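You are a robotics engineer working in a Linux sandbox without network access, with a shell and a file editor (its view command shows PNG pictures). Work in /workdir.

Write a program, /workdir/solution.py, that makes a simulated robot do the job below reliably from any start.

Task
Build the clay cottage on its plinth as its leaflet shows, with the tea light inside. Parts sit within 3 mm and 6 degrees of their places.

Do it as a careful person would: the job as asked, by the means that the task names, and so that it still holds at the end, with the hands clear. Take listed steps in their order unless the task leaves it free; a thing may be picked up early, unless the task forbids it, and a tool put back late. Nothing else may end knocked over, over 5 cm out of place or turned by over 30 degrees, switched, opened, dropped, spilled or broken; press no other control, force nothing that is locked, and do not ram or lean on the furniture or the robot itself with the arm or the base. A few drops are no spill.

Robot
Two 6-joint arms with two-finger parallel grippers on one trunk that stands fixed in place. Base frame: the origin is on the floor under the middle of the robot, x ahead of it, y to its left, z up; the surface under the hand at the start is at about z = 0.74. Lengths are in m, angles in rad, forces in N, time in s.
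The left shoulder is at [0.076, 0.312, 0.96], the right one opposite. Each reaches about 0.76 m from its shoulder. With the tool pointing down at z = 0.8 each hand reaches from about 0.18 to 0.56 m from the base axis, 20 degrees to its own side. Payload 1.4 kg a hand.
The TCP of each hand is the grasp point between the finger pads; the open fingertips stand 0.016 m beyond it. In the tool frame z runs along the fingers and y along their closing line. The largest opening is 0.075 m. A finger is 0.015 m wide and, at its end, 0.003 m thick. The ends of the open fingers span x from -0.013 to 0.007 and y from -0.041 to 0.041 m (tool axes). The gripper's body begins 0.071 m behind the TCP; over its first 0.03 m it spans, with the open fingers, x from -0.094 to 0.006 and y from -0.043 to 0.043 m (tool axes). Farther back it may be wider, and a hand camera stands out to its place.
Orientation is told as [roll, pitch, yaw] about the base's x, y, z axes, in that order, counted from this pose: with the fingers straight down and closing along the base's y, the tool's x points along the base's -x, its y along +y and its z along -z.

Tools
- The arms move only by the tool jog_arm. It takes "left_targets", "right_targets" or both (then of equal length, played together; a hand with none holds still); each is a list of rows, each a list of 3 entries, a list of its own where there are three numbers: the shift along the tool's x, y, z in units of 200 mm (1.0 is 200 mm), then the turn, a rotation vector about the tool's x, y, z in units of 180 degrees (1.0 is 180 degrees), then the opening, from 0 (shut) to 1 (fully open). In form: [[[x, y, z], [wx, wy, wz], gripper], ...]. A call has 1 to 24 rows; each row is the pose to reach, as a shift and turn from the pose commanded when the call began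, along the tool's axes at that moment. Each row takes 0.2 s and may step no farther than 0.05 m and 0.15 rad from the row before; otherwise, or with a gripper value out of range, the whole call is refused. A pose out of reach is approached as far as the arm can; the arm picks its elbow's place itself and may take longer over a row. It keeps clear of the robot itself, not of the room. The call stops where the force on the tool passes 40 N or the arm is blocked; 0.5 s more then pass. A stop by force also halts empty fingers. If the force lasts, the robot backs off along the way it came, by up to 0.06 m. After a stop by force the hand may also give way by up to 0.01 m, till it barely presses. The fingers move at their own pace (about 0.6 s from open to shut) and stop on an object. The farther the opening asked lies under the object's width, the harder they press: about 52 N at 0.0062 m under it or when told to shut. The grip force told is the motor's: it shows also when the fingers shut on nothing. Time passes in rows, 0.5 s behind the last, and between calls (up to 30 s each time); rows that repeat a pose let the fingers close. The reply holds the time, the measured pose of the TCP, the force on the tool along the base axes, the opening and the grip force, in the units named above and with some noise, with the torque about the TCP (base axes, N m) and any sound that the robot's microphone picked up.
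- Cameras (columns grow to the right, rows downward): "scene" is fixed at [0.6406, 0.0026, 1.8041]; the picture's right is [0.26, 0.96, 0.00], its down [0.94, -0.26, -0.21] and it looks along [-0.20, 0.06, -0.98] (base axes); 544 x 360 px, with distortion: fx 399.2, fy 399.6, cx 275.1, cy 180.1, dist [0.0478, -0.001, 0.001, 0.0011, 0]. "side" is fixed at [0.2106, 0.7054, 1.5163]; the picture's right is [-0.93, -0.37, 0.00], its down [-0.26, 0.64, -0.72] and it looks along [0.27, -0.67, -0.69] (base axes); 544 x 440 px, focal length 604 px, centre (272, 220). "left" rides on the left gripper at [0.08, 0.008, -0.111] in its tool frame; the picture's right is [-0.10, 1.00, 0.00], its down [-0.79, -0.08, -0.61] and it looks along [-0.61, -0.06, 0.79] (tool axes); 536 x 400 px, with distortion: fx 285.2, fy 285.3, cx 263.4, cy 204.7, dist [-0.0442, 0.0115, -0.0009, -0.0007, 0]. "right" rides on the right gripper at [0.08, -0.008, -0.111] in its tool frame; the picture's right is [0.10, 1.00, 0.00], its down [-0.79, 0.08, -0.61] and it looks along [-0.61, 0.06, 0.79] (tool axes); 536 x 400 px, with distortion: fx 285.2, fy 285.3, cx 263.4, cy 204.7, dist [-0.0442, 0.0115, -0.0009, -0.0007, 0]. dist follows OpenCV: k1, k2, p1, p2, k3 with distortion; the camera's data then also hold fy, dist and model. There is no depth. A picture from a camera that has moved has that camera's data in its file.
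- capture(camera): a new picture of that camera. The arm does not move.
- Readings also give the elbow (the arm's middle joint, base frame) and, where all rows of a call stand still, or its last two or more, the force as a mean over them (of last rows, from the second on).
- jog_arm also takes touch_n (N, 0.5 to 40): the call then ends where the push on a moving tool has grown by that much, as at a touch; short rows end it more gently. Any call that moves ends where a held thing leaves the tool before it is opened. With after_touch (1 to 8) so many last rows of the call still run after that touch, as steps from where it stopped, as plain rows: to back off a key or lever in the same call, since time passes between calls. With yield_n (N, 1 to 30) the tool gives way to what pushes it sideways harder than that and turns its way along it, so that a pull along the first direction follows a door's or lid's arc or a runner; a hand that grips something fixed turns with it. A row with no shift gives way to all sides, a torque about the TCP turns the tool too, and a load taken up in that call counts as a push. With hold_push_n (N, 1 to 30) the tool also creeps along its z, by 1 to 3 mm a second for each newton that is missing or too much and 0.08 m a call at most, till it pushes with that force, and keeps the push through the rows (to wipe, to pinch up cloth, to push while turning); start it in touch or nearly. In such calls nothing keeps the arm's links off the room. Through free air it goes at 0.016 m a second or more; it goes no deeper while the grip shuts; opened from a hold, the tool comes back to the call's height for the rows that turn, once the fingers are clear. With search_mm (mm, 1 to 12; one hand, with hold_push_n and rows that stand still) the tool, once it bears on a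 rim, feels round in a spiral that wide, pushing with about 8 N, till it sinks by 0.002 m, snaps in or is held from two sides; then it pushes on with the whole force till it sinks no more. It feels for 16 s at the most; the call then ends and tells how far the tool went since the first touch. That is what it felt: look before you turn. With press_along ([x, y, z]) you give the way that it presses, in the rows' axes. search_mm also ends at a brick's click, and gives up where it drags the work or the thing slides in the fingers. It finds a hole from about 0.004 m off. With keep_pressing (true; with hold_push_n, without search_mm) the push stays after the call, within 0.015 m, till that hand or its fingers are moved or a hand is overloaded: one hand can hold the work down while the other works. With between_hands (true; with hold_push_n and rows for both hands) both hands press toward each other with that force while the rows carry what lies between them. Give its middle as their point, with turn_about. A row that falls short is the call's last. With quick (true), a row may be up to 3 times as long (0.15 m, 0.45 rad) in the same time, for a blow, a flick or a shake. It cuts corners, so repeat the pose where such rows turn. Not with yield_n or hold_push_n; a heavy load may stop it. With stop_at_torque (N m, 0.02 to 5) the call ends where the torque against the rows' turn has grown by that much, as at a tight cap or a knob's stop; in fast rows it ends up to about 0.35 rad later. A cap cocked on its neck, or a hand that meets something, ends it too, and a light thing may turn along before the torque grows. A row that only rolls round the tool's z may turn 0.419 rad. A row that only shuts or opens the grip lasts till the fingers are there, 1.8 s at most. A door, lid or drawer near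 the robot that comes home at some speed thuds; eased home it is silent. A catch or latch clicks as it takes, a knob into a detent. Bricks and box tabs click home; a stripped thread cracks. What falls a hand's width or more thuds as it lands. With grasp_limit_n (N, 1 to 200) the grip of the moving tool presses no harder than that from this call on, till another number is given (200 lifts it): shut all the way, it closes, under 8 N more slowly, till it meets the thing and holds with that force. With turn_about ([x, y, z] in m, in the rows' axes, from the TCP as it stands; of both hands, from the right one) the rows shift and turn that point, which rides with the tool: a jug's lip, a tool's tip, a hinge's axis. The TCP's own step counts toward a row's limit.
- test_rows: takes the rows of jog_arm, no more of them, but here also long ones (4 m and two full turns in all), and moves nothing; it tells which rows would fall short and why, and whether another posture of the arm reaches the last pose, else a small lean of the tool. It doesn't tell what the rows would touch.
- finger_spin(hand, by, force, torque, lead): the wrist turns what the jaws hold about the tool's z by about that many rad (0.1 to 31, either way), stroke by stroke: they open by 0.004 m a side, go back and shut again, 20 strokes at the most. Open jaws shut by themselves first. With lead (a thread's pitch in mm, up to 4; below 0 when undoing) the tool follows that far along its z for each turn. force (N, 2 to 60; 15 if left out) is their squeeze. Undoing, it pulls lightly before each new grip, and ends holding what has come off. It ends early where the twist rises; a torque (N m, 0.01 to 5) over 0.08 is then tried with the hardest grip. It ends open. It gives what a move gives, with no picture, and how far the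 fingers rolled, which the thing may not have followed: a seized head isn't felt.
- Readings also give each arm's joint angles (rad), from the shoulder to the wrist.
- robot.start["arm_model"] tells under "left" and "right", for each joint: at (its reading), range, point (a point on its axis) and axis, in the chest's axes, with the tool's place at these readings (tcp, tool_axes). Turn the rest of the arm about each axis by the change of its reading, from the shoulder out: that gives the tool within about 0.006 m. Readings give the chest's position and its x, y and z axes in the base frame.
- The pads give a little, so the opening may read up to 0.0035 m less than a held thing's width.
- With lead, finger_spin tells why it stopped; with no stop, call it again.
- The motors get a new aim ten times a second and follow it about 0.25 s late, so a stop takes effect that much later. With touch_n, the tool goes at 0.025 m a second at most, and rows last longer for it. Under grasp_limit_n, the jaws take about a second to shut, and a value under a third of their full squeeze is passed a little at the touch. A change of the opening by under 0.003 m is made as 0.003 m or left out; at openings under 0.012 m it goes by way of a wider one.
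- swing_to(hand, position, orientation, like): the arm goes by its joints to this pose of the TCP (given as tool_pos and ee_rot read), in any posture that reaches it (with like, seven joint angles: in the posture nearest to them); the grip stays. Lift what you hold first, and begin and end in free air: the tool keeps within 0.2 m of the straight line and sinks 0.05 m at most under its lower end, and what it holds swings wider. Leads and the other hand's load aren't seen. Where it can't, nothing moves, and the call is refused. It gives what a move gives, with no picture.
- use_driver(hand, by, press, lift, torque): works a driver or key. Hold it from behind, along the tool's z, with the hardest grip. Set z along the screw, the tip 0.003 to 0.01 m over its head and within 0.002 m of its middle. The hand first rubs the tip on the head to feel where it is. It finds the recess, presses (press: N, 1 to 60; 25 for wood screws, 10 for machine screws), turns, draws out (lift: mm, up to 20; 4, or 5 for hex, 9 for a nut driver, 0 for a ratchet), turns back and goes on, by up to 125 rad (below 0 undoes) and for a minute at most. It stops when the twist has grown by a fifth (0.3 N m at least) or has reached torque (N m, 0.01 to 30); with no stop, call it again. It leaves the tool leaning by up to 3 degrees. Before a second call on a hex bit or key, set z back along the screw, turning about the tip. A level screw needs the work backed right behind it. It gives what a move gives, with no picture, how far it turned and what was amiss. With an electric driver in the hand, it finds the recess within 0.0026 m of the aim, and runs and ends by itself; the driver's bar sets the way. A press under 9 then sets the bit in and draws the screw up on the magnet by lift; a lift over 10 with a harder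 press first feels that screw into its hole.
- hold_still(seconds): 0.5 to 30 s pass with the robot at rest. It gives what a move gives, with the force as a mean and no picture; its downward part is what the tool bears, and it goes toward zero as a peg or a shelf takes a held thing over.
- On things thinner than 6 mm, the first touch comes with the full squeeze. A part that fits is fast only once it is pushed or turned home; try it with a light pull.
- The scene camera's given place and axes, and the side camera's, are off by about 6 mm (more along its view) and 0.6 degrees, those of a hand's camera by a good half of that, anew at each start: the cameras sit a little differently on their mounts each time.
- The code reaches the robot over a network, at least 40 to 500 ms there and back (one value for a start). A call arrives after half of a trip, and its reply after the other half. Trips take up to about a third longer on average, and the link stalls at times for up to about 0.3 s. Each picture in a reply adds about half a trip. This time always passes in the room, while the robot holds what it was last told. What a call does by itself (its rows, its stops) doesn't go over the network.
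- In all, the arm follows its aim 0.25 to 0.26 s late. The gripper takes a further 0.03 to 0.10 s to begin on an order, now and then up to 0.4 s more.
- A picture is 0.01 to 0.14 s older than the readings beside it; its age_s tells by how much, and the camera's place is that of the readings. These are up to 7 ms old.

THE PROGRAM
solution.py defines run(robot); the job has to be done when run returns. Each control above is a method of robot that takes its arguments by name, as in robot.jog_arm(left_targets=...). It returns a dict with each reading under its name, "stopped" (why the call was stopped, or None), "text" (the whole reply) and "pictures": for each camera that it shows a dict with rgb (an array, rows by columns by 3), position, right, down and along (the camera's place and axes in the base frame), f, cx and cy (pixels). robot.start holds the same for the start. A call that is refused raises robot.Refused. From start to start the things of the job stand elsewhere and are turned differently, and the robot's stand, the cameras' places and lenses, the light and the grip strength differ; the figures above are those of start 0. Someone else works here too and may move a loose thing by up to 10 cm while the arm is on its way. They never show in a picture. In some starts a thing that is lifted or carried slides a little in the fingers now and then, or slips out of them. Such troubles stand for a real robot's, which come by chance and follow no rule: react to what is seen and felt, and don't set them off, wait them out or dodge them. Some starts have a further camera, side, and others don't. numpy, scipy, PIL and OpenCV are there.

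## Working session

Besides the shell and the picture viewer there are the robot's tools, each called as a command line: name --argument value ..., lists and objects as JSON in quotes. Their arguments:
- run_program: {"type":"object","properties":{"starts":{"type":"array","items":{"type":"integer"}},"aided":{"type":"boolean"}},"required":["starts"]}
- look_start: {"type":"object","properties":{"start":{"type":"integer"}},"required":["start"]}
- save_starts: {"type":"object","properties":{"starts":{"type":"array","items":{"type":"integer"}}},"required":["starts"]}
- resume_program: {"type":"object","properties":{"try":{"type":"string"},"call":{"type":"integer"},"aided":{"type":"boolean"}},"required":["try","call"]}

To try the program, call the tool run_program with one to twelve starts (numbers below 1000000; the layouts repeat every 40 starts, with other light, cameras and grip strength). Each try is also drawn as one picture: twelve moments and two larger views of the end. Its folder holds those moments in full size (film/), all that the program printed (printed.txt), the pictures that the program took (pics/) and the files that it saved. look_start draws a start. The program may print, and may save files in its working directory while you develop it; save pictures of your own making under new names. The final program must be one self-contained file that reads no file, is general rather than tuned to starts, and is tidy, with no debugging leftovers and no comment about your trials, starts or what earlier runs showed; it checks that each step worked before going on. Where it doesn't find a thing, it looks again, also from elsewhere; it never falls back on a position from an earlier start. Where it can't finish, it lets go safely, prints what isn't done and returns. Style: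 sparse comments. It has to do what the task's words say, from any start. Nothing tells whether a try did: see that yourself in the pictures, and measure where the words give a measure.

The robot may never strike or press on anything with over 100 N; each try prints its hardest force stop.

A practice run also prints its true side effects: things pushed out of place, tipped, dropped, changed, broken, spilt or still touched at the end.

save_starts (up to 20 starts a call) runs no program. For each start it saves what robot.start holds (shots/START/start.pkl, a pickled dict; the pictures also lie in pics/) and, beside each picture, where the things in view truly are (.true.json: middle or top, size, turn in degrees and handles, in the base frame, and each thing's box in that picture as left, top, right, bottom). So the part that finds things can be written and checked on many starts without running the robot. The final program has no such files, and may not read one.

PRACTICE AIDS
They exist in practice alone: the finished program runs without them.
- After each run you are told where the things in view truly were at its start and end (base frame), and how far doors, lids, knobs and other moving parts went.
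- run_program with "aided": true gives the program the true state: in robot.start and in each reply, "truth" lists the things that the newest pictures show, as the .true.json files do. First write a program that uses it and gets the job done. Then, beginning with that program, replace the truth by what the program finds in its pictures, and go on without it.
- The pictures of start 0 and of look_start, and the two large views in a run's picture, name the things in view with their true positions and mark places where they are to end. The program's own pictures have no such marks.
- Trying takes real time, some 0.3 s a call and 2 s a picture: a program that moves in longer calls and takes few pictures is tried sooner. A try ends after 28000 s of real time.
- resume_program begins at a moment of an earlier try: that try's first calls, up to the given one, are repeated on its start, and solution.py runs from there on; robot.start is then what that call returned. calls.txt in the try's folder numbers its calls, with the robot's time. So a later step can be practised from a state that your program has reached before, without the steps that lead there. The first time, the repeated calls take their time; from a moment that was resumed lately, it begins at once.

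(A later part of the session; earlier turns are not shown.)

```bash
cd /workdir && cat src/i_job.py
```

```text
# ---------------------------------------------------------------- the job

PECKS, TRIES = 7, 9
GROUND = Block(None, np.eye(4))
COVERS = {'tea light': 'roof', 'doorway gable': 'roof', 'window gable': 'roof', 'wall': 'roof', 'roof': 'ridge', 'ridge': 'chimney'}


def landmarks(model, T, below=np.inf):
    points = model.points[model.points[:, 2] < below]
    return app(T, points[::1 + len(points) // 16])


class Job:
    def __init__(self, robot):
        self.world = World(robot)
        self.hands, self.plinth = self.world.hands, self.world.plinth
        self.parts = [self.world[name] for name in PARTS]
        self.slides = 0
        self.dragged = collections.defaultdict(lambda: np.zeros(6))

    def holder(self, part):
        return next((hand for hand in self.hands if hand.held is part), None)

    def riders(self, thing):
        return [part for part in self.parts if part.parent is thing]

    # ------------------------------------------------------------ finding

    def free_hands(self):
        return [hand for hand in self.hands if not hand.held]

    def look_at(self, points, focus, distance=0.24, steepness=50 * DEG, hands=None, **options):
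        for _ in range(3):
            hand, T = viewpoint(self.world, hands or self.free_hands(), points, distance, steepness, **options)
            if hand and (norm(log(inv(hand.T) @ T)) < 1e-6 or hand.travel(T, FULL_OPENING)):
                return self.world.look(hand, focus)
            distance *= 1.15
        raise Trouble('no camera can be brought to see the place')

    def inspect(self, thing):
        """Whether a close look shows the thing where it is thought to be."""
        across, ends_alike = np.zeros(3), thing.kind == 'roof' and thing.parent is None
        for side in -1, 1, -1:
            view = self.look_at(landmarks(thing.model, thing.T), [thing, thing.parent], 0.2 + thing.model.radius / 2, ignore=[thing],
                                across=across, towards=side * ends_alike * thing.T[:3, 0])
            if view.found[thing].absent or view.found[thing].good and (not ends_alike or self.world.face(view, thing)):
                return view.found[thing].good
            across = view.camera.T[:3, 2] * (2, 2, 0) * (not ends_alike)
        return view.found[thing].good

    def views_of_table(self):
        for hand in self.free_hands():
            hand.park()
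        yield self.world.look()
        for x, y in itertools.product((0.38, 0.56), (0, 0.22, -0.22)):
            yield self.look_at(np.array([[x, y, TABLE + 0.03]]), [], 0.34, 65 * DEG)

    def locate(self, thing):
        """Makes sure where a thing is, searching the table if it isn't where it was."""
        if thing.known and self.inspect(thing):
            return
        if thing.parent:
            self.locate(thing.parent)
            if self.inspect(thing):
                return
        thing.lose()
        for view in self.views_of_table():
            if self.world.spot(view, thing) and self.inspect(thing):
                return
            thing.local = None
        raise Trouble(f'the {thing.kind} is nowhere to be seen')

    def get_bearings(self):
        """Finds everything, and lets each arm learn its errors by seeing the plinth from several postures."""
        world = self.world
        for hand in self.hands:
            hand.park()
        world.survey()
        if not self.plinth.known:
            self.locate(self.plinth)
        for hand in self.hands:
            across = np.zeros(3)
            for distance, steepness in (0.32, 65), (0.26, 50), (0.24, 60):
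                points = landmarks(self.plinth.model, self.plinth.T)
                view = self.look_at(points, [self.plinth], distance, steepness * DEG, [hand], ignore=[self.plinth], across=across)
                view.match([hand.body])
                across = view.camera.T[:3, 2] * (2, 2, 0)
            hand.park()
        for thing in world.things.values():
            if thing.parent is None and thing is not self.plinth:
                self.locate(thing)

    # ------------------------------------------------------------ planning

    def places(self, part):
        """The part's free places, each as the thing it rests on and the pose there."""
        if part.kind == 'chimney':
            return [(self.world['ridge'], inv(PLACES['ridge'][0]) @ PLACES['chimney'][0])]
        twins = [other for other in self.parts if other.kind == part.kind and other is not part and other.known]
        return [(self.plinth, place) for place in PLACES[part.kind]
                if all(norm((self.plinth.T @ place - twin.T)[:3, 3]) > 0.012 for twin in twins)]

    def seated(self, part):
        """Whether the part is at one of its places, with something to spare."""
        if part.parent is not self.plinth:
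            return False
        error, middle = inv(self.world.socket(part)) @ part.local, part.model.middle * (0, 0, 1)
        return norm(app(error, middle) - middle) < (3 if self.covered(part) else 2.2) * MM and norm(log(error)[3:]) < 4.5 * DEG

    def covered(self, part):
        """Whether a part of a later step rests on this one or shuts it in."""
        return any(other.kind == COVERS.get(part.kind) for other in self.riders(self.plinth))

    def gables(self):
        return [part for part in self.riders(self.plinth) if 'gable' in part.kind]

    def holds(self, part):
        """A part in the hand has only the grasp that it is in."""
        hand = self.holder(part)
        return (inv(part.local)[None], np.array([hand.width]), np.zeros(1)) if hand else grasps(part.kind)

    def stand(self, part, T=None, gap=TAKE_GAP, stroke=STROKE):
        bodies = [body for body in self.world.bodies() if body is not part]
        return Stand(self.hands, part.kind, part.T if T is None else T, bodies, gap, stroke, self.holds(part))

    def takes(self, part):
        if self.holder(part):
            return np.array([[[0 if hand.held is part else np.inf]] for hand in self.hands])
        return self.stand(part).costs()

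    def direct_plan(self, part, noise=0.0):
        takes = self.takes(part)
        plans = [best_plan(self.world, takes, self.stand(part, base.T @ place, LEAVE_GAP, stroke_of(part.kind)), base, noise)
                 for base, place in self.places(part)]
        return min(plans, key=lambda plan: plan.cost)

    def clear_for(self, thing, T, margin, ignore=(), extra=()):
        """Whether a thing would stand on the table at that pose without touching anything."""
        group = [thing, *self.riders(thing)]
        crowd, sides = self.world.crowd([*group, *ignore], extra), ConvexHull(self.world.top).equations
        crowd.floor = 0
        overhang = (app(T, thing.model.verts)[:, :2] @ sides[:, :2].T + sides[:, 2]).max()
        return overhang < 0.01 and crowd.room([Block(body.model, T @ inv(thing.T) @ body.T) for body in group]) > margin - thing.model.fuzz

    def relay_plan(self, part, reserved=()):
        """A move to a free spot on the table, best one from which the part can be taken to its place."""
        bodies = [body for body in self.world.bodies() if body is not part]
        stand = functools.partial(Stand, self.hands, part.kind)
        leaves = np.min([stand(base.T @ place, bodies, LEAVE_GAP, stroke_of(part.kind)).costs().min(2) for base, place in self.places(part)], 0)
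        leaves += grasps(part.kind)[2]
        rest = pose((0, 0, TABLE - part.model.verts[:, 2].min()))
        takes, holds = self.takes(part), self.holds(part)
        arriving, leaving = stand(rest, [], TAKE_GAP, holds=holds), stand(rest, [], TAKE_GAP)
        spots = []
        for x, y, yaw in self.world.rng.uniform((0.24, -0.34, -np.pi), (0.58, 0.34, np.pi), (400, 3)):
            move = pose((x, y, 0), rz(yaw))
            onward = min((leaving.costs(move).min(2) + leaves).min(), 2 * HOPELESS)
            spots.append(((takes.min(2) + arriving.costs(move).min(2) + arriving.base_costs).min() + onward + norm(part.T[:2, 3] - (x, y)), move @ rest))
        best = np.inf, None
        for cost, T in sorted(spots, key=cheapness):
            if cost < best[0] and self.clear_for(part, T, 0.03, extra=reserved):
                plan = best_plan(self.world, takes, self.stand(part, T), GROUND)
                cost = plan.cost + min((stand(T, bodies, TAKE_GAP).costs().min(2) + leaves).min(), 2 * HOPELESS)
                best = min(best, (cost, plan), key=cheapness)
        if best[0] > 2 * HOPELESS and not (best[1] and (reserved or self.holder(part))):
            raise Trouble(f'no grasp brings the {part.kind} to its place')
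        return best[1]

    def effort(self, part):
        """How hard the part is to bring to its place, as a function of how its board or the plinth is moved."""
        source = self.stand(part)
        free = PLACES[part.kind] if part.kind == 'chimney' else [place for _, place in self.places(part)]
        place = free[-part.name.endswith('2')]
        bodies = [self.plinth] + [Block(MODELS[kind], self.plinth.T @ other) for kind, other in finished_before(part.kind) if other is not place]
        target = Stand(self.hands, part.kind, self.plinth.T @ place, bodies, LEAVE_GAP, stroke_of(part.kind))
        takes, leaves = source.costs().min(2), target.costs().min(2)
        if part.parent is None:
            takes = takes.clip(max=2.5)
        elif np.isinf(takes.min()):
            takes = 1 + source.costs(pose(0.2 * (shoulder(np.sign(part.T[1, 3])) - part.T[:3, 3]) * (1, 1, 0))).min(2)

        def cost(thing, move):
            total = takes + target.costs(move).min(2) if thing is self.plinth else source.costs(move).min(2) + leaves
            return min((total + source.base_costs).min(), 2 * HOPELESS)
        return cost

    def efforts(self, thing):
        """The costs of all parts that are still to come from a board or to the plinth, as a function of its pose."""
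        parts = [part for part in self.parts if part.known and not self.seated(part) and not self.holder(part)]
        efforts = [self.effort(part) for part in parts if thing in (self.plinth, part.parent)]
        return lambda T: np.array([0] + [effort(thing, T @ inv(thing.T)) for effort in efforts])

    def bring_near(self, thing):
        """Slides the plinth or a board to where the arms manage its parts better, loose parts making way. Returns whether it did."""
        rng, efforts, is_plinth = self.world.rng, self.efforts(thing), thing is self.plinth
        now = efforts(thing.T)
        if now.max() < AWKWARD:
            return False
        loose = [part for part in self.riders(None) if part.known and self.takes(part).min() < AWKWARD]
        inward = np.r_[(0.36, 0 if is_plinth else 0.3 * np.sign(thing.T[1, 3])) - thing.T[:2, 3], 0, 0, 0, 0]
        options = [(now.sum() + now.max() - 1.5, np.zeros(6), [], [])]
        for k in range(400):
            scatter = rng.normal(0, spread(45, 30 * is_plinth) * LEVEL)
            by = scatter + inward * rng.uniform(0, 1) if k < 280 else 0.3 * scatter + min(options, key=cheapness)[1]
            way = [Block(thing.model, moved(thing.T, by * share)) for share in (1, 0.75, 0.5, 0.25)]
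            if all(self.clear_for(thing, block.T, margin, loose) for block, margin in zip(way, (0.014, 0.01, 0.007, 0.003))):
                costs, blocking = efforts(way[0].T), [part for part in loose if Crowd(way, 0).room([part]) < 0.02]
                trouble = (12 if is_plinth else 25) * norm(by[:3]) + 1.5 * abs(by[5]) + 3 * len(blocking)
                options.append((costs.sum() + costs.max() + trouble, by, way, blocking))
        for cost, by, way, blocking in sorted(options, key=cheapness)[:20]:
            if cost < options[0][0] and self.handle_for(thing, by):
                for part in blocking:
                    self.carry(part, self.relay_plan(part, way))
                return self.slide(thing, by)
        return False

    def put_back(self, board):
        """Slides a board back once its parts are in reach from there, at the latest before the last one leaves."""
        dragged = self.dragged[board]
        if norm(dragged[:3]) > 0.038 or abs(dragged[5]) > 20 * DEG:
            by = -dragged * max(1 - 0.015 / norm(dragged[:3]), 0.5)
            if len(self.riders(board)) == 1 or self.efforts(board)(moved(board.T, by)).max() < AWKWARD:
                return self.clear_for(board, moved(board.T, by), 0.003) and self.slide(board, by)

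    # ------------------------------------------------------------ handling

    def see(self, hand, thing):
        found = self.world.look(hand, [thing, thing.parent]).found
        if found[thing].absent or not (found[thing].good or found[thing.parent].good):
            raise Trouble(f'the {thing.kind} is not where it was')

    def approach(self, hand, thing, take, opening):
        """Comes down on a thing by eye, to a pose in its frame."""
        hand.reach(hand.over(thing.T @ take, STROKE), opening)
        self.see(hand, thing)
        for height in STROKE, 0.022:
            hand.lower(raised(thing.T @ take, height))
            self.see(hand, thing)

    def grasp(self, part, plan, gap=TAKE_GAP):
        hand = plan.hand
        self.approach(hand, part, plan.take, plan.width + gap)
        for _ in range(3):
            hand.lower(part.T @ plan.take, 0.008)
            self.world.look(hand, [part])
            if norm(log(inv(part.T @ plan.take) @ hand.T)[:3]) < 0.002:
                break
        hand.set_grip(0)
        if not -0.005 < hand.opening - plan.width < 0.003:
            self.release(hand, plan.width, part)
            raise Trouble(f'the fingers missed the {part.kind}')

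    def release(self, hand, width, part):
        """Takes the strain off, opens as wide as there is room for, and leaves upwards."""
        crowd = Crowd([body for body in self.world.bodies() if body is not part and body.model.mats[0] not in (LAWN, WOOD)], 0)
        gaps = [gap for gap in (0.012, 0.016, 0.022) if part is not self.plinth
                and crowd.room([block for h in (0, 0.02) for block in hand_shape(raised(hand.T, h), width + gap)]) > 0.003]
        hand.go(hand.T)
        hand.set_grip(width + max(gaps, default=LEAVE_GAP))
        hand.withdraw()

    def handle_for(self, thing, by):
        """How to hold a thing to slide it so: the plinth by its grooves while they are free, else by a part that stands in it."""
        move, options = moved(thing.T, by) @ inv(thing.T), []
        bare = thing is self.plinth and len(self.riders(thing)) < 2
        for handle in [thing] if bare else [part for part in self.riders(thing) if thing is not self.plinth or part.kind in PLATES]:
            stand = self.stand(handle, gap=0.006 if bare else TAKE_GAP)
            total = stand.costs() + stand.costs(move) + stand.base_costs[:, None] + (0 if bare else 15 * norm(handle.local[:2, 3]) + (handle.kind in ROUND))
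            h, g, k = np.unravel_index(total.argmin(), total.shape)
            options.append((Plan(total[h, g, k], self.hands[h], stand.widths[g], stand.turns[k] @ stand.G[g], None, None), handle, stand.gap))
        return min((option for option in options if np.isfinite(option[0].cost)), key=lambda option: option[0].cost, default=None)

    def slide(self, thing, by):
        """Drags the plinth or a board over the table. Returns whether a grasp allowed it."""
        if not (hold := self.handle_for(thing, by)):
            return False
        plan, handle, gap = hold
        hand = plan.hand
        self.world.other(hand).park()
        self.grasp(handle, plan, gap)
        before, in_hand = thing.T, inv(hand.T) @ thing.T
        aim = goal = raised(moved(before, by) @ inv(in_hand), -0.001)
        try:
            for _ in range(4):
                hand.go(aim, step=0.008)
                short = difference(goal, hand.T) * LEVEL
                if norm(short[:3]) < 0.004:
                    break
                aim = moved(aim, short)
        finally:
            now = hand.T @ in_hand
            thing.put(None, pose((*now[:2, 3], before[2, 3]), rz(heading(now))), spread((3, 3, 0.5), (0.1, 0.1, 3)))
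            self.dragged[thing] += difference(thing.T, before) * LEVEL
            self.release(hand, plan.width, handle)
        felt = thing.T
        self.locate(thing)
        self.dragged[thing] += difference(thing.T, felt) * LEVEL
        return True

    def fetch(self, part):
        """Draws a part that lies too far out nearer, with the shut fingertips pressed on its top. Returns whether it could."""
        corners = app(part.T, part.model.verts[part.model.solids[0]])
        points = corners.mean(0) + 0.7 * (corners - corners.mean(0))
        points[:, 2] = corners[:, 2].max()
        others, itself, options = self.world.crowd([part]), Crowd([part]), []
        for hand, point, swerve, pitch, length in itertools.product(self.hands, points, (0, -0.5, 0.5), (52, 42), (0.09, 0.05)):
            azimuth = np.arctan2(*(point - shoulder(hand.s))[1::-1])
            shift = rz(azimuth + swerve) @ (-length, 0, 0)
            way = [tool_pose(point + share * shift, azimuth, (pitch - 15 * share) * DEG) @ spot(-6, 0, -14.3) for share in (0, 0.5, 1)]
            cost = strain(hand, way[0], STROKE) + abs(swerve) - 20 * length + 20 * norm(np.cross(point - corners.mean(0), shift / length))
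            if np.isfinite(cost) and itself.room(hand_shape(raised(way[0], 0.003), 0)) > 0.002 and self.clear_for(part, shifted(part.T, shift), 0.012):
                if others.room([block for T in way for block in hand_shape(T, 0)]) > 0.005:
                    options.append((cost, hand, [inv(part.T) @ T for T in way], shift))
        if not options:
            return False
        _, hand, way, shift = min(options, key=cheapness)
        self.world.other(hand).park()
        self.approach(hand, part, way[0], 0)
        hand.go(raised(part.T @ way[0], 0.006))
        hand.go(*[raised(part.T @ T, -0.005) for T in way], step=0.005)
        part.put(None, shifted(part.T, shift), spread((8, 8, 0.5), (0.1, 0.1, 10)))
        hand.withdraw()
        self.locate(part)
        return True

    def station(self, part, plan):
        """Sets the other hand to watch the part's foot where it is to go, clear of the arm that carries it."""
        hand, leave = plan.hand, plan.base.T @ plan.leave
        busy = [block for T in (leave, part.T) for height in (0, 0.04, 0.08)
                for block in arm_shape(hand.s, solve_joints(hand.s, raised(T @ plan.take, height)), plan.width + TAKE_GAP)]
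        across = (leave @ plan.take @ hand.camera.local)[:3, 2] * (1.5, 1.5, 0)
        try:
            view = self.look_at(landmarks(part.model, raised(leave, 0.008), 0.025), [self.plinth, plan.base], 0.24, 30 * DEG,
                                [self.world.other(hand)], ignore=[part], busy=busy, across=across)
        except Trouble:
            self.world.other(hand).park()
            return
        if view.found[plan.base].absent:
            raise Trouble(f'the {plan.base.kind} is not where it was')

    def pick(self, part, plan):
        hand = plan.hand
        self.grasp(part, plan)
        offset = log(inv(hand.T) @ part.T @ plan.take) * (1, 0, 1, 0, 1, 0)
        part.put(hand.tool, exp(offset) @ inv(plan.take), spread((1, 0.3, 1), (0.6, 1.5, 0.6)))
        hand.held, hand.width = part, plan.width
        hand.withdraw()
        self.world.look(hand)

    def sides(self, part, plan, gate):
        """The corners that may lead through a gate, those that leave most room for the hand, the arm and the part first."""
        hand, leave, options = plan.hand, plan.base.T @ plan.leave, []
        crowd = Crowd([body for body in self.world.bodies() if body is not part and body is not self.plinth], 0)
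        for a, b in itertools.product((1, -1) if gate.hover.tip else (1,), (1, -1) if gate.hover.lean else (1,)):
            poses = np.array([leave @ lead(part.kind, move, a, b)[0] for move in [gate.hover] + [stage[-1] for stage in gate.stages[:3]]])
            tools = poses @ inv(part.local)
            room = crowd.room([block for T in tools for block in hand_shape(T, hand.opening)])
            beside = crowd.room([Block(part.model, T) for T in poses])
            inward = 'gable' in part.kind and b * (inv(plan.leave) @ PLACES['tea light'][0])[1, 3] > 0
            cramped = np.exp(-room / 0.002) + np.exp(-hand.tool.solve(tools)[1].min() / 0.06)
            options.append((cramped - 100 * min(beside, 0.003) + 0.5 * inward, (a, b)))
        return [sides for cost, sides in sorted(options) if cost < min(options)[0] + 0.3]

    def watch(self, plan, *focus):
        views = [self.world.look(hand, [self.plinth, *focus]) for hand in (self.world.other(plan.hand), plan.hand)]
        if all(view.found[plan.base].absent for view in views):
            raise Trouble(f'the {plan.base.kind} is not where it was')
        return views

    def feel_in(self, part, plan, gate, place, sides):
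        """One go at a gate, which is given up as soon as the part's leading corner is held up or strays."""
        hand = plan.hand

        def posture(move):
            offset, corner, force = lead(part.kind, move, *sides)
            goal = plan.base.T @ place
            return hand.pressing(goal @ offset @ inv(part.local), app(goal @ offset, corner), goal[:3, :3] @ force)

        hand.lower(plan.base.T @ place @ lead(part.kind, gate.hover, *sides)[0] @ inv(part.local), 0.008)
        self.watch(plan)
        for stage in [[gate.hover] + gate.stages[0]] + gate.stages[1:]:
            hand.follow([posture(move) for move in stage], 0.004)
            offset, corner, _ = lead(part.kind, stage[-1], *sides)
            gap = app(inv(plan.base.T @ place) @ part.T, corner) - app(offset, corner)
            if gap[2] > 0.003 or norm(gap[:2]) > 0.006:
                break
        hand.go(hand.T, step=0.008)
        part.loosen(PUSHED / 2)
        hand.tool.loosen(0.7)
        self.watch(plan)

    def insert(self, part, plan, gate):
        """Leads the held part through a gate, trying anew wherever it catches."""
        hand, sides = plan.hand, self.sides(part, plan, gate)
        for peck in range(PECKS):
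            aside = exp(self.world.rng.normal(0, spread(0.6, 0.4) * LEVEL) * (peck > 1))
            self.feel_in(part, plan, gate, plan.leave @ aside, sides[peck % len(sides)])
            offset = inv(plan.base.T @ plan.leave) @ part.T
            heights = app(offset, sole(part.kind))[:, 2]
            if heights.max() < gate.through * MM and abs(offset[1, 3]) < gate.play * MM:
                return
            hand.go(raised(hand.T, max((gate.hover.z + 2) * MM - heights.min(), 0)), step=0.008)
        hand.go(plan.base.T @ plan.leave @ pose((0, 0, stroke_of(part.kind))) @ inv(part.local), step=0.008)
        raise Trouble(f'the {part.kind} does not go into its place')

    def place(self, part, plan):
        """Brings the held part to a pose on a base, lets go, and sees that it stays there."""
        hand, base = plan.hand, plan.base
        gates = [ONTO_TABLE] if base is GROUND else GATES[part.kind]
        entry = plan.leave @ spot(0, 0, gates[0].hover.z + 11)
        hand.reach(hand.over(base.T @ entry @ inv(part.local), 0.006))
        if not any(self.watch(plan, base)[0].found[thing].good for thing in (base, part)):
            self.station(part, plan)
        hand.lower(base.T @ entry @ inv(part.local))
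        self.watch(plan)
        for gate in gates:
            self.insert(part, plan, gate)
        part.hand_to(None if base is GROUND else self.plinth, spread(0.7, 1))
        if base is self.plinth and part.kind not in ('roof', 'ridge'):
            part.put(base, self.world.socket(part), ON_PLINTH)
        hand.held = None
        self.release(hand, hand.width, part)
        if not any(view.found[part].good for view in self.watch(plan, part, *self.gables())):
            self.locate(part)

    def straighten(self, part, noise):
        """Pinches a plate that leans in its groove and stands it upright. Returns whether it was such a plate, and in reach."""
        socket = self.world.socket(part)
        if part.kind not in PLATES or norm((inv(socket) @ part.local)[:3, 3]) > 0.003:
            return False
        target = self.stand(part, self.plinth.T @ socket, LEAVE_GAP)
        total = self.takes(part) + target.costs() + target.base_costs[:, None] + self.world.rng.uniform(0, noise, target.closeness.shape)
        h, g, k = np.unravel_index(total.argmin(), total.shape)
        if np.isinf(total[h, g, k]):
            return False
        hand, plan = self.hands[h], Plan(total[h, g, k], self.hands[h], target.widths[g], target.turns[k] @ target.G[g], None, None)
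        self.grasp(part, plan)
        upright = self.plinth.T @ socket
        hand.follow([hand.pressing(upright @ inv(part.T) @ hand.T, upright[:3, 3], (0, 0, -2))], 0.004)
        part.put(self.plinth, socket, ON_PLINTH)
        self.release(hand, plan.width, part)
        self.locate(part)
        return True

    def carry(self, part, plan):
        self.station(part, plan)
        if not self.holder(part):
            self.pick(part, plan)
        self.place(part, plan)

    # ------------------------------------------------------------ the whole

    def advance(self, part, noise):
        """Takes the next step that brings a part to its place."""
        if part.parent is self.plinth:
            self.locate(part)
            if self.seated(part) or part.parent is self.plinth and self.straighten(part, noise):
                return
            if self.covered(part):
                raise Trouble(f'the {part.kind} is askew under other parts')
        if len(self.riders(self.plinth)) < 2 and not self.holder(part) and self.slides < 3 and self.bring_near(self.plinth):
            self.slides += 1
            return
        board = next((self.world[name] for name in STORE if part.parent is self.world[name]), None)
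        if board and self.put_back(board):
            return
        plan = self.direct_plan(part, noise)
        if board and plan.cost > AWKWARD + noise and self.bring_near(board):
            return
        if plan.cost > HOPELESS + noise:
            if np.isinf(self.takes(part).min()) and self.fetch(part):
                return
            if not self.holder(part) and part.parent and self.bring_near(self.plinth):
                return
            plan = self.relay_plan(part)
        self.carry(part, plan)

    def next_part(self):
        """A part in the hand, or else the nearest of the first step that isn't finished."""
        for parts in [[hand.held for hand in self.hands if hand.held]] + [[self.world[name] for name in step] for step in STEPS]:
            parts = [part for part in parts if not self.seated(part)]
            if parts:
                return min(parts, key=lambda part: part.T[0, 3] if part.known else 0)

    def recover(self, part):
        for hand in self.hands:
            if self.world.crowd([hand.held]).room(hand_shape(hand.T, hand.opening)) < 0.02:
                hand.withdraw()
        for hand in self.free_hands():
            hand.park()
        self.locate(self.plinth)
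        if not self.holder(part):
            self.locate(part)

    def review(self):
        """Looks at the cottage from all round, and searches for any part that doesn't show where it should."""
        riders, views = self.riders(self.plinth), []
        for angle in 45, 135, 225, 315:
            points = app(self.plinth.T, np.array([[0, 12, 40], [60, 0, 20], [-60, 0, 20]]) * MM)
            views.append(self.look_at(points, [self.plinth, *riders], 0.27, 40 * DEG, ignore=riders, towards=self.plinth.T[:3, :3] @ rz(angle * DEG)[0]))
        for part in riders:
            if any(view.found[part].absent for view in views) and not any(view.found[part].good for view in views):
                self.locate(part)

    def build(self):
        tries, troubles = collections.Counter(), collections.Counter()
        troubled, reviewed = False, set()
        while (part := self.next_part()) or None not in reviewed:
            tries[part] += 1
            if tries[part] > TRIES:
                return
            stage = part and part.kind
            try:
                if troubled or part and not part.known:
                    self.recover(part or self.plinth)
                troubled = False
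                if stage in {None, *COVERS.values()} - reviewed and not self.holder(part or self.plinth):
                    self.review()
                    reviewed.add(stage)
                elif not self.seated(part):
                    reviewed.discard(None)
                    self.advance(part, 0.4 * troubles[part])
            except Trouble as trouble:
                print(f'Trying again: {trouble}.')
                troubles[part] += 1
                troubled = True

    def finish(self):
        """Sets down whatever is still held, takes the hands away and reports."""
        for hand in self.hands * 3:
            with contextlib.suppress(Trouble):
                if hand.held:
                    self.carry(hand.held, self.relay_plan(hand.held))
                hand.park()
        missing = [part.name for part in self.parts if not self.seated(part)]
        print('Not in place: ' + ', '.join(missing) + '.' if missing else 'The cottage is built.')


def run(robot):
    job = Job(robot)
    for _ in range(3):
        try:
            job.get_bearings()
        except Trouble as trouble:
            print(f'Looking again: {trouble}.')
        else:
            job.build()
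            break
    job.finish()
```

```bash
cd /workdir && cat src/g_hand.py src/h_plan.py
```

```text
# ---------------------------------------------------------------- moving

CRUISE, STROKE, ARM_PAD = TABLE + 0.1, 0.045, 0.045
LEVEL = np.array([1, 1, 0, 0, 0, 1])
# Per joint: the torque per radian that it lags behind its order, and how far friction lets it lag.
STIFFNESS = np.array([80, 80, 80, 10, 10, 10])
STICKING = np.array([1.8, 6.5, 4, 3, 3, 2.8]) * 1e-3


class Trouble(Exception):
    """A step did not go as planned."""


def lifted(q, by):
    """The arm drawn up at the shoulder, with the hand keeping its lean as far as it can."""
    q = q.copy()
    q[1] -= by
    q[3] = min(q[3] + by, UPPER[3] - 0.1)
    return q


def hand_shape(T, opening):
    return [Block(gripper_at(round(opening * 1e4)), T), Block(WRIST, T)]


def arm_shape(s, q, opening):
    frames = links(s, q)
    return hand_shape(frames[-1], opening) + [Block(model, frames[j]) for j, model in LIMBS.items()]


@functools.lru_cache(maxsize=None)
def padded(model):
    model = copy.copy(model)
    model.hulls = [planes - (0, 0, 0, ARM_PAD) for planes in model.hulls]
    model.bounds = model.bounds[0] - ARM_PAD, model.bounds[1] + ARM_PAD
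    return model


def keep_out(blocks):
    """The room that the robot keeps free round an arm."""
    return [Block(padded(block.model), block.T) for block in blocks]


class Hand:
    """One arm with its gripper and camera. Poses are true ones unless they are called orders."""

    def __init__(self, world, side):
        self.world, self.robot, self.side, self.s = world, world.robot, side, SIGN[side]
        start = self.robot.start
        self.tool = Tool(world.filter, self.s, np.delete(start[side + '_joint angles'], 2))
        self.camera = Frame(world.filter, side)
        self.camera.put(self.tool, camera_mount(self.s), spread((2, 2, 4), 0.25))
        self.body = Frame(world.filter, 'gripper', GRIPPER)
        self.body.put(self.tool, np.eye(4), spread(0.03, 0.01))
        self.held, self.width = None, 0.0
        self.note(start)
        self.order = self.aim = self.read_pose()
        self.grip = self.opening
        self.home = tool_pose(shoulder(self.s) + rz(self.s * 55 * DEG) @ (0.3, 0, 0.03), self.s * 55 * DEG, 10 * DEG)

    def note(self, reply):
        self.tool.read(np.delete(reply[self.side + '_joint angles'], 2))
        self.opening = reply[self.side + '_grip_width']
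        self.body.model = gripper_at(round(self.opening * 1e4))

    @property
    def T(self):
        return self.tool.T

    def shape(self):
        return arm_shape(self.s, self.tool.q, self.opening)

    def read_pose(self):
        return links(self.s, self.tool.reading)[-1]

    def orders_for(self, postures):
        """Orders that lead through true postures, each joint being told a little more for its friction."""
        readings = self.tool.readings_for(postures).clip(LOWER + 0.012, UPPER - 0.012)
        steps = np.diff([self.tool.reading, *readings], axis=0)
        self.aim = links(self.s, readings[-1])[-1]
        return [links(self.s, q)[-1] for q in readings + STICKING * (steps / STICKING / 0.3).clip(-1, 1)]

    def joints_for(self, T):
        q = solve_joints(self.s, T)
        q = q.clip(LOWER + self.tool.errors[0], UPPER + self.tool.errors[0])
        if norm(difference(links(self.s, q)[-1], T) * (1, 1, 1, 0.1, 0.1, 0.1)) > 0.012:
            raise Trouble(f"a pose is out of the {self.side} arm's reach")
        return q

    def pressing(self, T, point, force):
        """The posture to aim at so that the soft arm, held up at a pose, pushes with a force at a point."""
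        q = self.joints_for(T)
        torques = [F[:3, :3] @ axis @ np.cross(point - F[:3, 3], force) for F, axis in zip(links(self.s, q), joint_axes(self.s))]
        return q + torques / STIFFNESS

    def send(self, orders, grips=None):
        """Plays orders as rows. Returns whether all of them ran."""
        grips = grips or [self.grip] * len(orders)
        for first in range(0, len(orders), 24):
            batch = list(zip(orders, grips))[first:first + 24]
            steps = [(log(inv(self.order) @ T), grip) for T, grip in batch]
            rows = [[(d[:3] / 0.2).tolist(), (d[3:] / np.pi).tolist(), float(np.clip(grip / FULL_OPENING, 0, 1))] for d, grip in steps]
            try:
                reply = self.robot.jog_arm(**{self.side + '_targets': rows})
            except self.robot.Refused as refusal:
                raise Trouble(f'the {self.side} arm refused a move: {refusal}') from None
            self.note(reply)
            whole = not reply['stopped'] and 'out of reach' not in reply['text']
            self.order, self.grip = batch[-1]
            if not whole:
                self.order = self.aim = self.read_pose()
            if self.held and self.opening < self.width - 0.005:
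                part, self.held = self.held, None
                part.lose()
                raise Trouble(f'the {part.kind} slipped out of the fingers')
            if 'other arm' in reply['text'] or reply['stopped']:
                raise Trouble(f'the {self.side} arm was stopped')
            if not whole:
                return False
        return True

    def towards(self, goals, step):
        """Orders that lead through the goals in straight lines."""
        orders = [self.order]
        for goal in goals:
            origin, gap = orders[-1], log(inv(orders[-1]) @ goal)
            n = int(max(norm(gap[:3]) / step, norm(gap[3:]) / min(0.13, 5 * step))) + 1
            orders += [between(origin, goal, (k + 1) / n) for k in range(n)]
        return orders[1:]

    def follow(self, postures, step):
        return self.send(self.towards(self.orders_for(postures), step))

    def go(self, *poses, step=0.02):
        return self.follow([self.joints_for(T) for T in poses], step)

    def settle(self, free=True):
        """Learns from where a move has ended what the robot takes its order to be. Large gaps count only in free air."""
        gap = difference(self.read_pose(), self.aim)
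        usual = gap.clip(-spread(3, 1), spread(3, 1))
        self.order = moved(self.order, 0.3 * usual + (gap - usual) * free)

    def lower(self, T, step=0.02):
        """Goes down through what should be free air, a short way at a time."""
        start = self.T
        count = int((start[2, 3] - T[2, 3]) / 0.026) + 1 if start[2, 3] > T[2, 3] else 1
        for k in range(count):
            goal = between(start, T, (k + 1) / count)
            self.go(goal, step=step)
            if self.T[2, 3] > goal[2, 3] + 0.008:
                self.go(raised(self.T, 0.01))
                raise Trouble(f'the {self.side} hand came down on something')
            self.settle(False)

        self.send([self.order], [opening])

    def route(self, goal, margin=0.02):
        """Joint waypoints to a posture, over everything that stands in the way."""
        start, rng = self.tool.q, self.world.rng
        crowd = self.world.crowd([self.held], keep_out(self.world.other(self).shape()))
        unknown = Crowd([], CRUISE - margin)

        def room(q):
            gripper, wrist, _, *limbs = arm_shape(self.s, q, self.opening)
            blocks = [gripper, wrist, *limbs] + ([Block(self.held.model, gripper.T @ self.held.local)] if self.held else [])
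            ahead = app(inv(links(self.s, q)[0]) @ gripper.T, (-0.044, 0, -0.1663))[0]
            return gripper.T[:3, 3], np.array([min(crowd.room(blocks), ahead - 0.04), unknown.room(blocks)])

        ends = [room(start), room(goal)]

        @functools.lru_cache(maxsize=None)
        def free(a, b):
            way = np.linspace(a, b, int(np.abs(np.subtract(a, b)) @ (20, 20, 16, 10, 10, 5)) + 2)
            for at, left in map(room, rng.permutation(way)):
                needed = np.minimum(*[had - 0.003 + np.array([0.15, 0.3]) * norm(at - end) for end, had in ends])
                if np.any(left < needed.clip(max=margin)):
                    return False
            return True

        lifts = sorted(itertools.product((0, 0.1, 0.2, 0.35, 0.5), repeat=2), key=lambda pair: sum(pair) + max(pair))
        ways = [(start, lifted(start, up), lifted(goal, down), goal) for up, down in lifts]
        for _ in range(60):
            via = lifted(start + rng.uniform(0, 1, 6) * (goal - start) + rng.normal(0, 0.25, 6), rng.uniform(0.1, 0.7))
            up, down = rng.choice((0, 0.1, 0.2, 0.35), 2)
            ways.append((start, lifted(start, up), via.clip(LOWER + 0.3, UPPER - 0.3), lifted(goal, down), goal))
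        for way in ways:
            if all(free(tuple(a), tuple(b)) for a, b in zip(way, way[1:]) if norm(b - a) > 0):
                return way

    def travel(self, T, grip=None):
        """Goes to a pose in free air, if there is a way; the other arm makes room if it has to."""
        goal, other = self.joints_for(T), self.world.other(self)
        if T is not self.home and not other.held and Crowd(keep_out(other.shape()), 0).room(arm_shape(self.s, goal, self.opening)) < 0.015:
            other.park()
        way = self.route(goal)
        if way is None and T is not self.home and not other.held:
            other.park()
            way = self.route(goal)
        way = way or self.route(goal, 0.01)
        if way is None:
            return False
        postures = [q for a, b in zip(way, way[1:]) if norm(b - a) > 0
                    for q in np.linspace(a, b, int(np.abs(b - a) @ (14, 14, 12, 8, 8, 7) / 1.5) + 2)[1:]]
        orders = self.towards(self.orders_for(postures or [goal]), 0.04)
        grips = [self.grip if grip is None or k < len(orders) - 3 else grip for k in range(len(orders))]
        if not self.send(orders, grips) and norm(self.T[:3, 3] - T[:3, 3]) > 0.02:
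            raise Trouble(f'the {self.side} arm was stopped on its way')
        self.settle()
        return True

    def reach(self, T, grip=None):
        if not self.travel(T, grip):
            raise Trouble(f'there is no free way for the {self.side} arm')

    def over(self, T, least):
        """A pose at least that far over another, at cruising height where the arm reaches so far."""
        inward = np.r_[(shoulder(self.s) - T[:3, 3])[:2], 0]
        rise = max(least, CRUISE + 0.02 - T[2, 3] + (0.05 if self.held else 0))
        for height, pull in itertools.product(np.linspace(rise, least, 4), (0, 0.015, 0.03, -0.02)):
            above = shifted(raised(T, height), inward / norm(inward) * pull)
            if self.tool.solve(above)[1] > 0.03 and self.world.crowd([self.held]).room(hand_shape(above, self.opening)) > 0.015:
                return above
        return raised(T, least)

    def withdraw(self):
        """Rises straight out from between things, then on to cruising height."""
        ups = [raised(self.T, height) for height in (0, 0.015, 0.03, STROKE)]
        ups = [T for T in ups if self.tool.solve(T)[1] > -0.05] or ups[:1]
        self.go(ups[-1], step=0.012)
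        self.go(self.over(self.T, 0))
        self.settle()

    def park(self):
        if norm(log(inv(self.T) @ self.home) * (1, 1, 1, 0.1, 0.1, 0.1)) > 0.06:
            self.travel(self.home)


# ---------------------------------------------------------------- choosing grasps and viewpoints

# Per kind, in millimetres and degrees: the point between the pads, the closing line's heading,
# the width there, how far the TCP stays behind that point, and a cost for the less sure holds.
GABLE_PINCHES = [(0, 0, 68, 0, 8, 0, 0), (16, 0, 57, 0, 8, 0, 0.3), (-16, 0, 57, 0, 8, 0, 0.3)]
PINCHES = {
    'plinth': [(x, y, -3.5, yaw + flip, width, 11.5, cost) for flip in (0, 180)
               for x, y, yaw, width, cost in [(0, 12, 0, 56.4, 0), (0, 12, 90, 59.2, 0), (0, 58.5, 0, 19, 0.5), (54, -55, 0, 26.1, 0.7)]],
    'tea light': [(0, 0, 12, 0, 38, 10, 0), (0, 0, 14, 0, 38, 11, 0.2)],
    'doorway gable': GABLE_PINCHES,
    'window gable': GABLE_PINCHES,
    'wall': [(x, 0, z, 0, 8, 0, abs(x) / 60 + (z - 45) / 40) for x in (0, -12, 12) for z in (45, 52)],
    'fence': [(x, 0, 30, 0, 7, 1, abs(x) / 50) for x in (0, -11, 11)],
    'door': [(0, 0, 38, 0, 7, 0, 0), (5, 0, 37, 0, 7, 3, 0.4), (-5, 0, 37, 0, 7, 3, 0.4)],
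    'roof': [(2, 0, z, yaw, 20, 10.5, cost) for yaw in (0, 180) for z, cost in [(15, 0), (17, 0.5)]] + [
        (0, y, z, yaw, 48.4, 11.5, 0.5 + z / 8 + abs(y) / 60) for yaw in (90, 270) for y in (0, -34, 34) for z in (6, 7.5)],
    'ridge': [(0, y, 16.5, 90, 22, 9, abs(y) / 50) for y in (0, -20, 20)],
    'chimney': [(0, 0, 24, 0, 18.5, 8, 0)],
    'poplar': [(0, 0, 38, 0, 24.5, 6, 0)],
    'round tree': [(0, 0, 26, 0, 32, 7, 0)],
}
# A move sets a part's leading corner off its place by u, v and z, with the part tipped lengthwise and leaning
# crosswise, and pushes it along, across and down. Millimetres, degrees and newtons.
Move = collections.namedtuple('Move', 'u v z tip lean along across down', defaults=(0,) * 5)
# Where a part may catch: the move to wait in, the stages that lead on, and the height and the play that show it is through.
Gate = collections.namedtuple('Gate', 'hover stages through play', defaults=(np.inf,))
HOME = Move(0, 0, 0, down=3)


def across_groove(u, tip, rest):
    """A leaning plate is swept over a groove till its lower edge meets the far side, and is stood up in it."""
    return [[Move(u, -2.5, 7.3, tip, 8), Move(u, -2.5, 7.3, tip, 8, down=2.5), Move(u, 0.4, 6, tip, 8, across=3.5, down=2.5)],
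            [Move(u, 0.4, max(rest, 4), tip, 8, across=0.7, down=2.5), Move(u, 0, rest, tip, down=2.5)]]


def along_groove(tip, rest):
    """A tipped part is pushed on till its lower end meets the end of its hollow, and is set level."""
    return [[Move(0.4, 0, rest - 0.5, tip, along=3, down=1.5)], [Move(0.4, 0, rest / 3, 0.6 * tip, along=2.5, down=2), HOME]]


def groove(u, tip, rest):
    return Gate(Move(u, -2.5, 12, tip, 8), across_groove(u, tip, rest) + along_groove(tip, rest), 4)


def hole(depth, play=np.inf):
    return Gate(Move(0, 0, depth + 3), [[Move(0, 0, depth - 5)], [HOME]], depth / 2, play)


GATES = {
    'tea light': [Gate(Move(-3, 0, 8, 8), [[Move(-3, 0, 2.5, 8), Move(-3, 0, 2.5, 8, down=2)]] + along_groove(8, 2), 2.8)],
    'doorway gable': [groove(-3, 5, 1.6)],
    'window gable': [groove(-3, 5, 1.6)],
    # A wall first passes between the gables; at the end it pushes each gable's foot, which sets them upright.
    'wall': [Gate(Move(-2.5, 0, 68, 8), [[Move(-2.5, 0, 60, 8), Move(1.2, 0, 57, 8)], [Move(0.6, 0, 51, 5.6), Move(0, 0, 45)]], 56),
             Gate(Move(0, -2.5, 12, 0, 8), across_groove(0, 0, 2.5) + [[Move(0.6, 0, 2.5, along=2.2)], [Move(-0.6, 0, 2.5, along=-2.2)], [HOME]], 4)],
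    'fence': [groove(-3, 6, 2.9)],
    'door': [groove(-2.5, 8.5, 5)],
    'roof': [Gate(Move(-5, 0, 5), [[Move(-5, 0, 0), Move(-5, 0, 0, down=1.5), Move(0, 0, 0, down=1.5)]], 2.8, 1.5)],
    'ridge': [hole(9, 1.5)],
    'chimney': [hole(8)],
    'poplar': [hole(10)],
    'round tree': [hole(10)],
}
ONTO_TABLE = Gate(Move(0, 0, 8), [[Move(0, 0, -5)]], 7)
TAKE_GAP, LEAVE_GAP = 0.013, 0.008
AWKWARD, HOPELESS = 4.0, 6.5
Plan = collections.namedtuple('Plan', 'cost hand width take base leave')


def stroke_of(kind):
    return max(STROKE, (GATES[kind][0].hover.z + 11) * MM)


def sole(kind):
    return MODELS[kind].verts[MODELS[kind].verts[:, 2] < 1e-6]


def lead(kind, move, a, b):
    """A move with the corner on the sides a and b ahead: the part's pose from its place, that corner, and the force."""
    corner = sole(kind).max(0) * (a * (move.tip > 0), b * (move.lean > 0), 0)
    tilt = pose(R=turn(np.array([-b * move.lean, a * move.tip, 0]) * DEG))
    offset = spot(a * move.u, b * move.v, move.z) @ pose(corner) @ tilt @ pose(-corner)
    return offset, corner, np.array([a * move.along, b * move.across, -move.down])


def symmetry(kind):
    return np.array([spot(0, 0, 0, yaw) for yaw in range(0, 360, 20 if kind in ROUND else 360 if kind in ('roof', 'plinth') else 180)])


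@functools.lru_cache(maxsize=None)
def grasps(kind):
    """Tool poses in the part's frame, with their widths and costs."""
    itself = Crowd([] if kind == 'plinth' else [Block(MODELS[kind], np.eye(4))], -1)
    found = [(spot(x, y, z, yaw) @ tool_pose((0, 0, 0), pitch=pitch * DEG) @ spot(0, 0, -depth), width * MM, cost)
             for x, y, z, yaw, width, depth, cost in PINCHES[kind] for pitch in np.linspace(-60, 60, 17)]
    return tuple(map(np.array, zip(*[(G, width, cost) for G, width, cost in found if itself.room(hand_shape(G, width + 0.004)) > 0])))


def strain(hand, tools, stroke):
    """What it costs an arm to hold tool poses and to rise from them."""
    room = np.minimum(hand.tool.solve(tools)[1], hand.tool.solve(raised(tools, stroke))[1] + 0.04)
    lean = ((np.arcsin(-tools[..., 2, 0].clip(-1, 1)) - 10 * DEG) / (50 * DEG)) ** 2 + tools[..., 2, 1] ** 2
    return np.where(room > 0.07, lean + 1.5 * (1 - room / 0.3).clip(0) ** 2, np.inf)


class Stand:
    """A part at one pose, with each grasp in each of the part's symmetric turns."""

    def __init__(self, hands, kind, T, bodies, gap, stroke=STROKE, holds=None):
        self.G, self.widths, self.base_costs = holds or grasps(kind)
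        self.hands, self.turns, self.T, self.gap, self.stroke = hands, symmetry(kind), T, gap, stroke
        self.tools = T @ self.turns @ self.G[:, None]
        flat = [body for body in bodies if body.model.mats[0] in (LAWN, WOOD)]
        self.flat, self.tall = Crowd(flat), Crowd([body for body in bodies if body not in flat], 0)
        self.closeness = np.full(self.tools.shape[:2], np.nan)

    def costs(self, move=np.eye(4)):
        """Per arm, grasp and turn, with the part and its surroundings moved as given."""
        strains = np.array([strain(hand, move @ self.tools, self.stroke) for hand in self.hands])
        for g, k in np.argwhere(np.isfinite(strains).any(0) & np.isnan(self.closeness)):
            low, high, top = (hand_shape(raised(self.tools[g, k], h), self.widths[g] + self.gap) for h in (0, 0.02, 0.04))
            room = self.tall.room(low + high + top[:1]) if self.flat.room(low) > 0.0004 else 0
            self.closeness[g, k] = 2 * np.exp(-room / 0.003) + 0.4 * np.exp(-room / 0.015) if room > 0.0012 else np.inf
        return strains + np.nan_to_num(self.closeness, nan=np.inf, posinf=np.inf)


def best_plan(world, takes, target, base, noise=0.0):
    """The cheapest grasp, given what each costs where the part is, that also suits a target on a base."""
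    leaves = target.costs()
    total = takes.min(2) + leaves.min(2) + target.base_costs + world.rng.uniform(0, noise, takes.shape[:2])
    h, g = np.unravel_index(total.argmin(), total.shape)
    here, there = target.turns[takes[h, g].argmin()], target.turns[leaves[h, g].argmin()]
    return Plan(total[h, g], world.hands[h], target.widths[g], here @ target.G[g], base, inv(base.T) @ target.T @ there @ inv(here))


def finished_before(kind):
    """The kinds and places of the parts that may be on the plinth when one of this kind comes."""
    kinds = [dict.fromkeys(name.rstrip(' 12') for name in step) for step in STEPS]
    last = next(k for k, step in enumerate(kinds) if kind in step)
    return [(other, place) for step in kinds[:last + 1] for other in step for place in PLACES[other]]


def viewpoint(world, hands, points, distance, steepness, ignore=(), busy=(), across=np.zeros(3), towards=np.zeros(3)):
    """A hand, and a pose from which its camera sees the points from about that far and that steeply."""
    rng, n, target = world.rng, 4000, points.mean(0)
    busy = [*busy, *(block for hand in world.hands if hand.held for block in hand.shape())]
    options = []
    for hand in hands:
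        T = np.tile(np.eye(4), (n, 1, 1))
        T[:, :3, :3] = Rotation.from_euler('xyz', rng.uniform((-25, -45, -180), (25, 20, 180), (n, 3)), degrees=True).as_matrix() @ DOWN
        seen = rng.uniform((-0.5, -0.55, 1), (0.5, -0.15, 1), (n, 3))
        seen *= (rng.uniform(0.85, 1.6, n) * distance / norm(seen))[:, None]
        T[:, :3, 3] = target - np.einsum('nij,nj->ni', T[:, :3, :3], app(hand.camera.local, seen))
        T[0], seen[0] = hand.T, app(inv(hand.camera.T), target)
        eyes = (T @ hand.camera.local)[:, :3, 3]
        rays = (target - eyes) / norm(seen)[:, None]
        q, room = hand.tool.solve(T)
        cost = ((np.arcsin(-rays[:, 2]) - steepness) / (20 * DEG)) ** 2 + 2 * np.abs(np.log(norm(seen) / distance)) + 1.5 * np.abs(rays @ across)
        cost += 2 * (norm(towards) - rays @ towards) + 0.1 * norm(q - hand.tool.q) + 0.5 * np.abs(seen[:, 0] / seen[:, 2]) - 0.4 * (np.arange(n) == 0)
        usable = (room > 0.12) & (T[:, 2, 3] > CRUISE + 0.02) & (np.abs(seen[:, 0]) < 0.55 * seen[:, 2]) & (np.abs(seen[:, 1] / seen[:, 2] + 0.35) < 0.25)
        options += [(cost[k], hand, T[k], q[k], eyes[k]) for k in np.flatnonzero(usable)]
    crowd, screens = world.crowd(extra=keep_out(busy)), world.crowd(ignore, busy)
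    best = np.inf, None, None
    for cost, hand, T, q, eye in sorted(options, key=cheapness):
        if cost > best[0]:
            break
        lines = points + np.linspace(0.04, 0.85, 45)[:, None, None] * (eye - points)
        cost += 4 * np.mean(screens.distances(lines.reshape(-1, 3)).reshape(45, -1).min(0) < 0)
        if cost < best[0]:
            gripper, wrist, _, *limbs = arm_shape(hand.s, q, FULL_OPENING)
            if crowd.room([gripper, wrist, *limbs]) > 0.028:
                best = cost, hand, T
    return best[1:]
```

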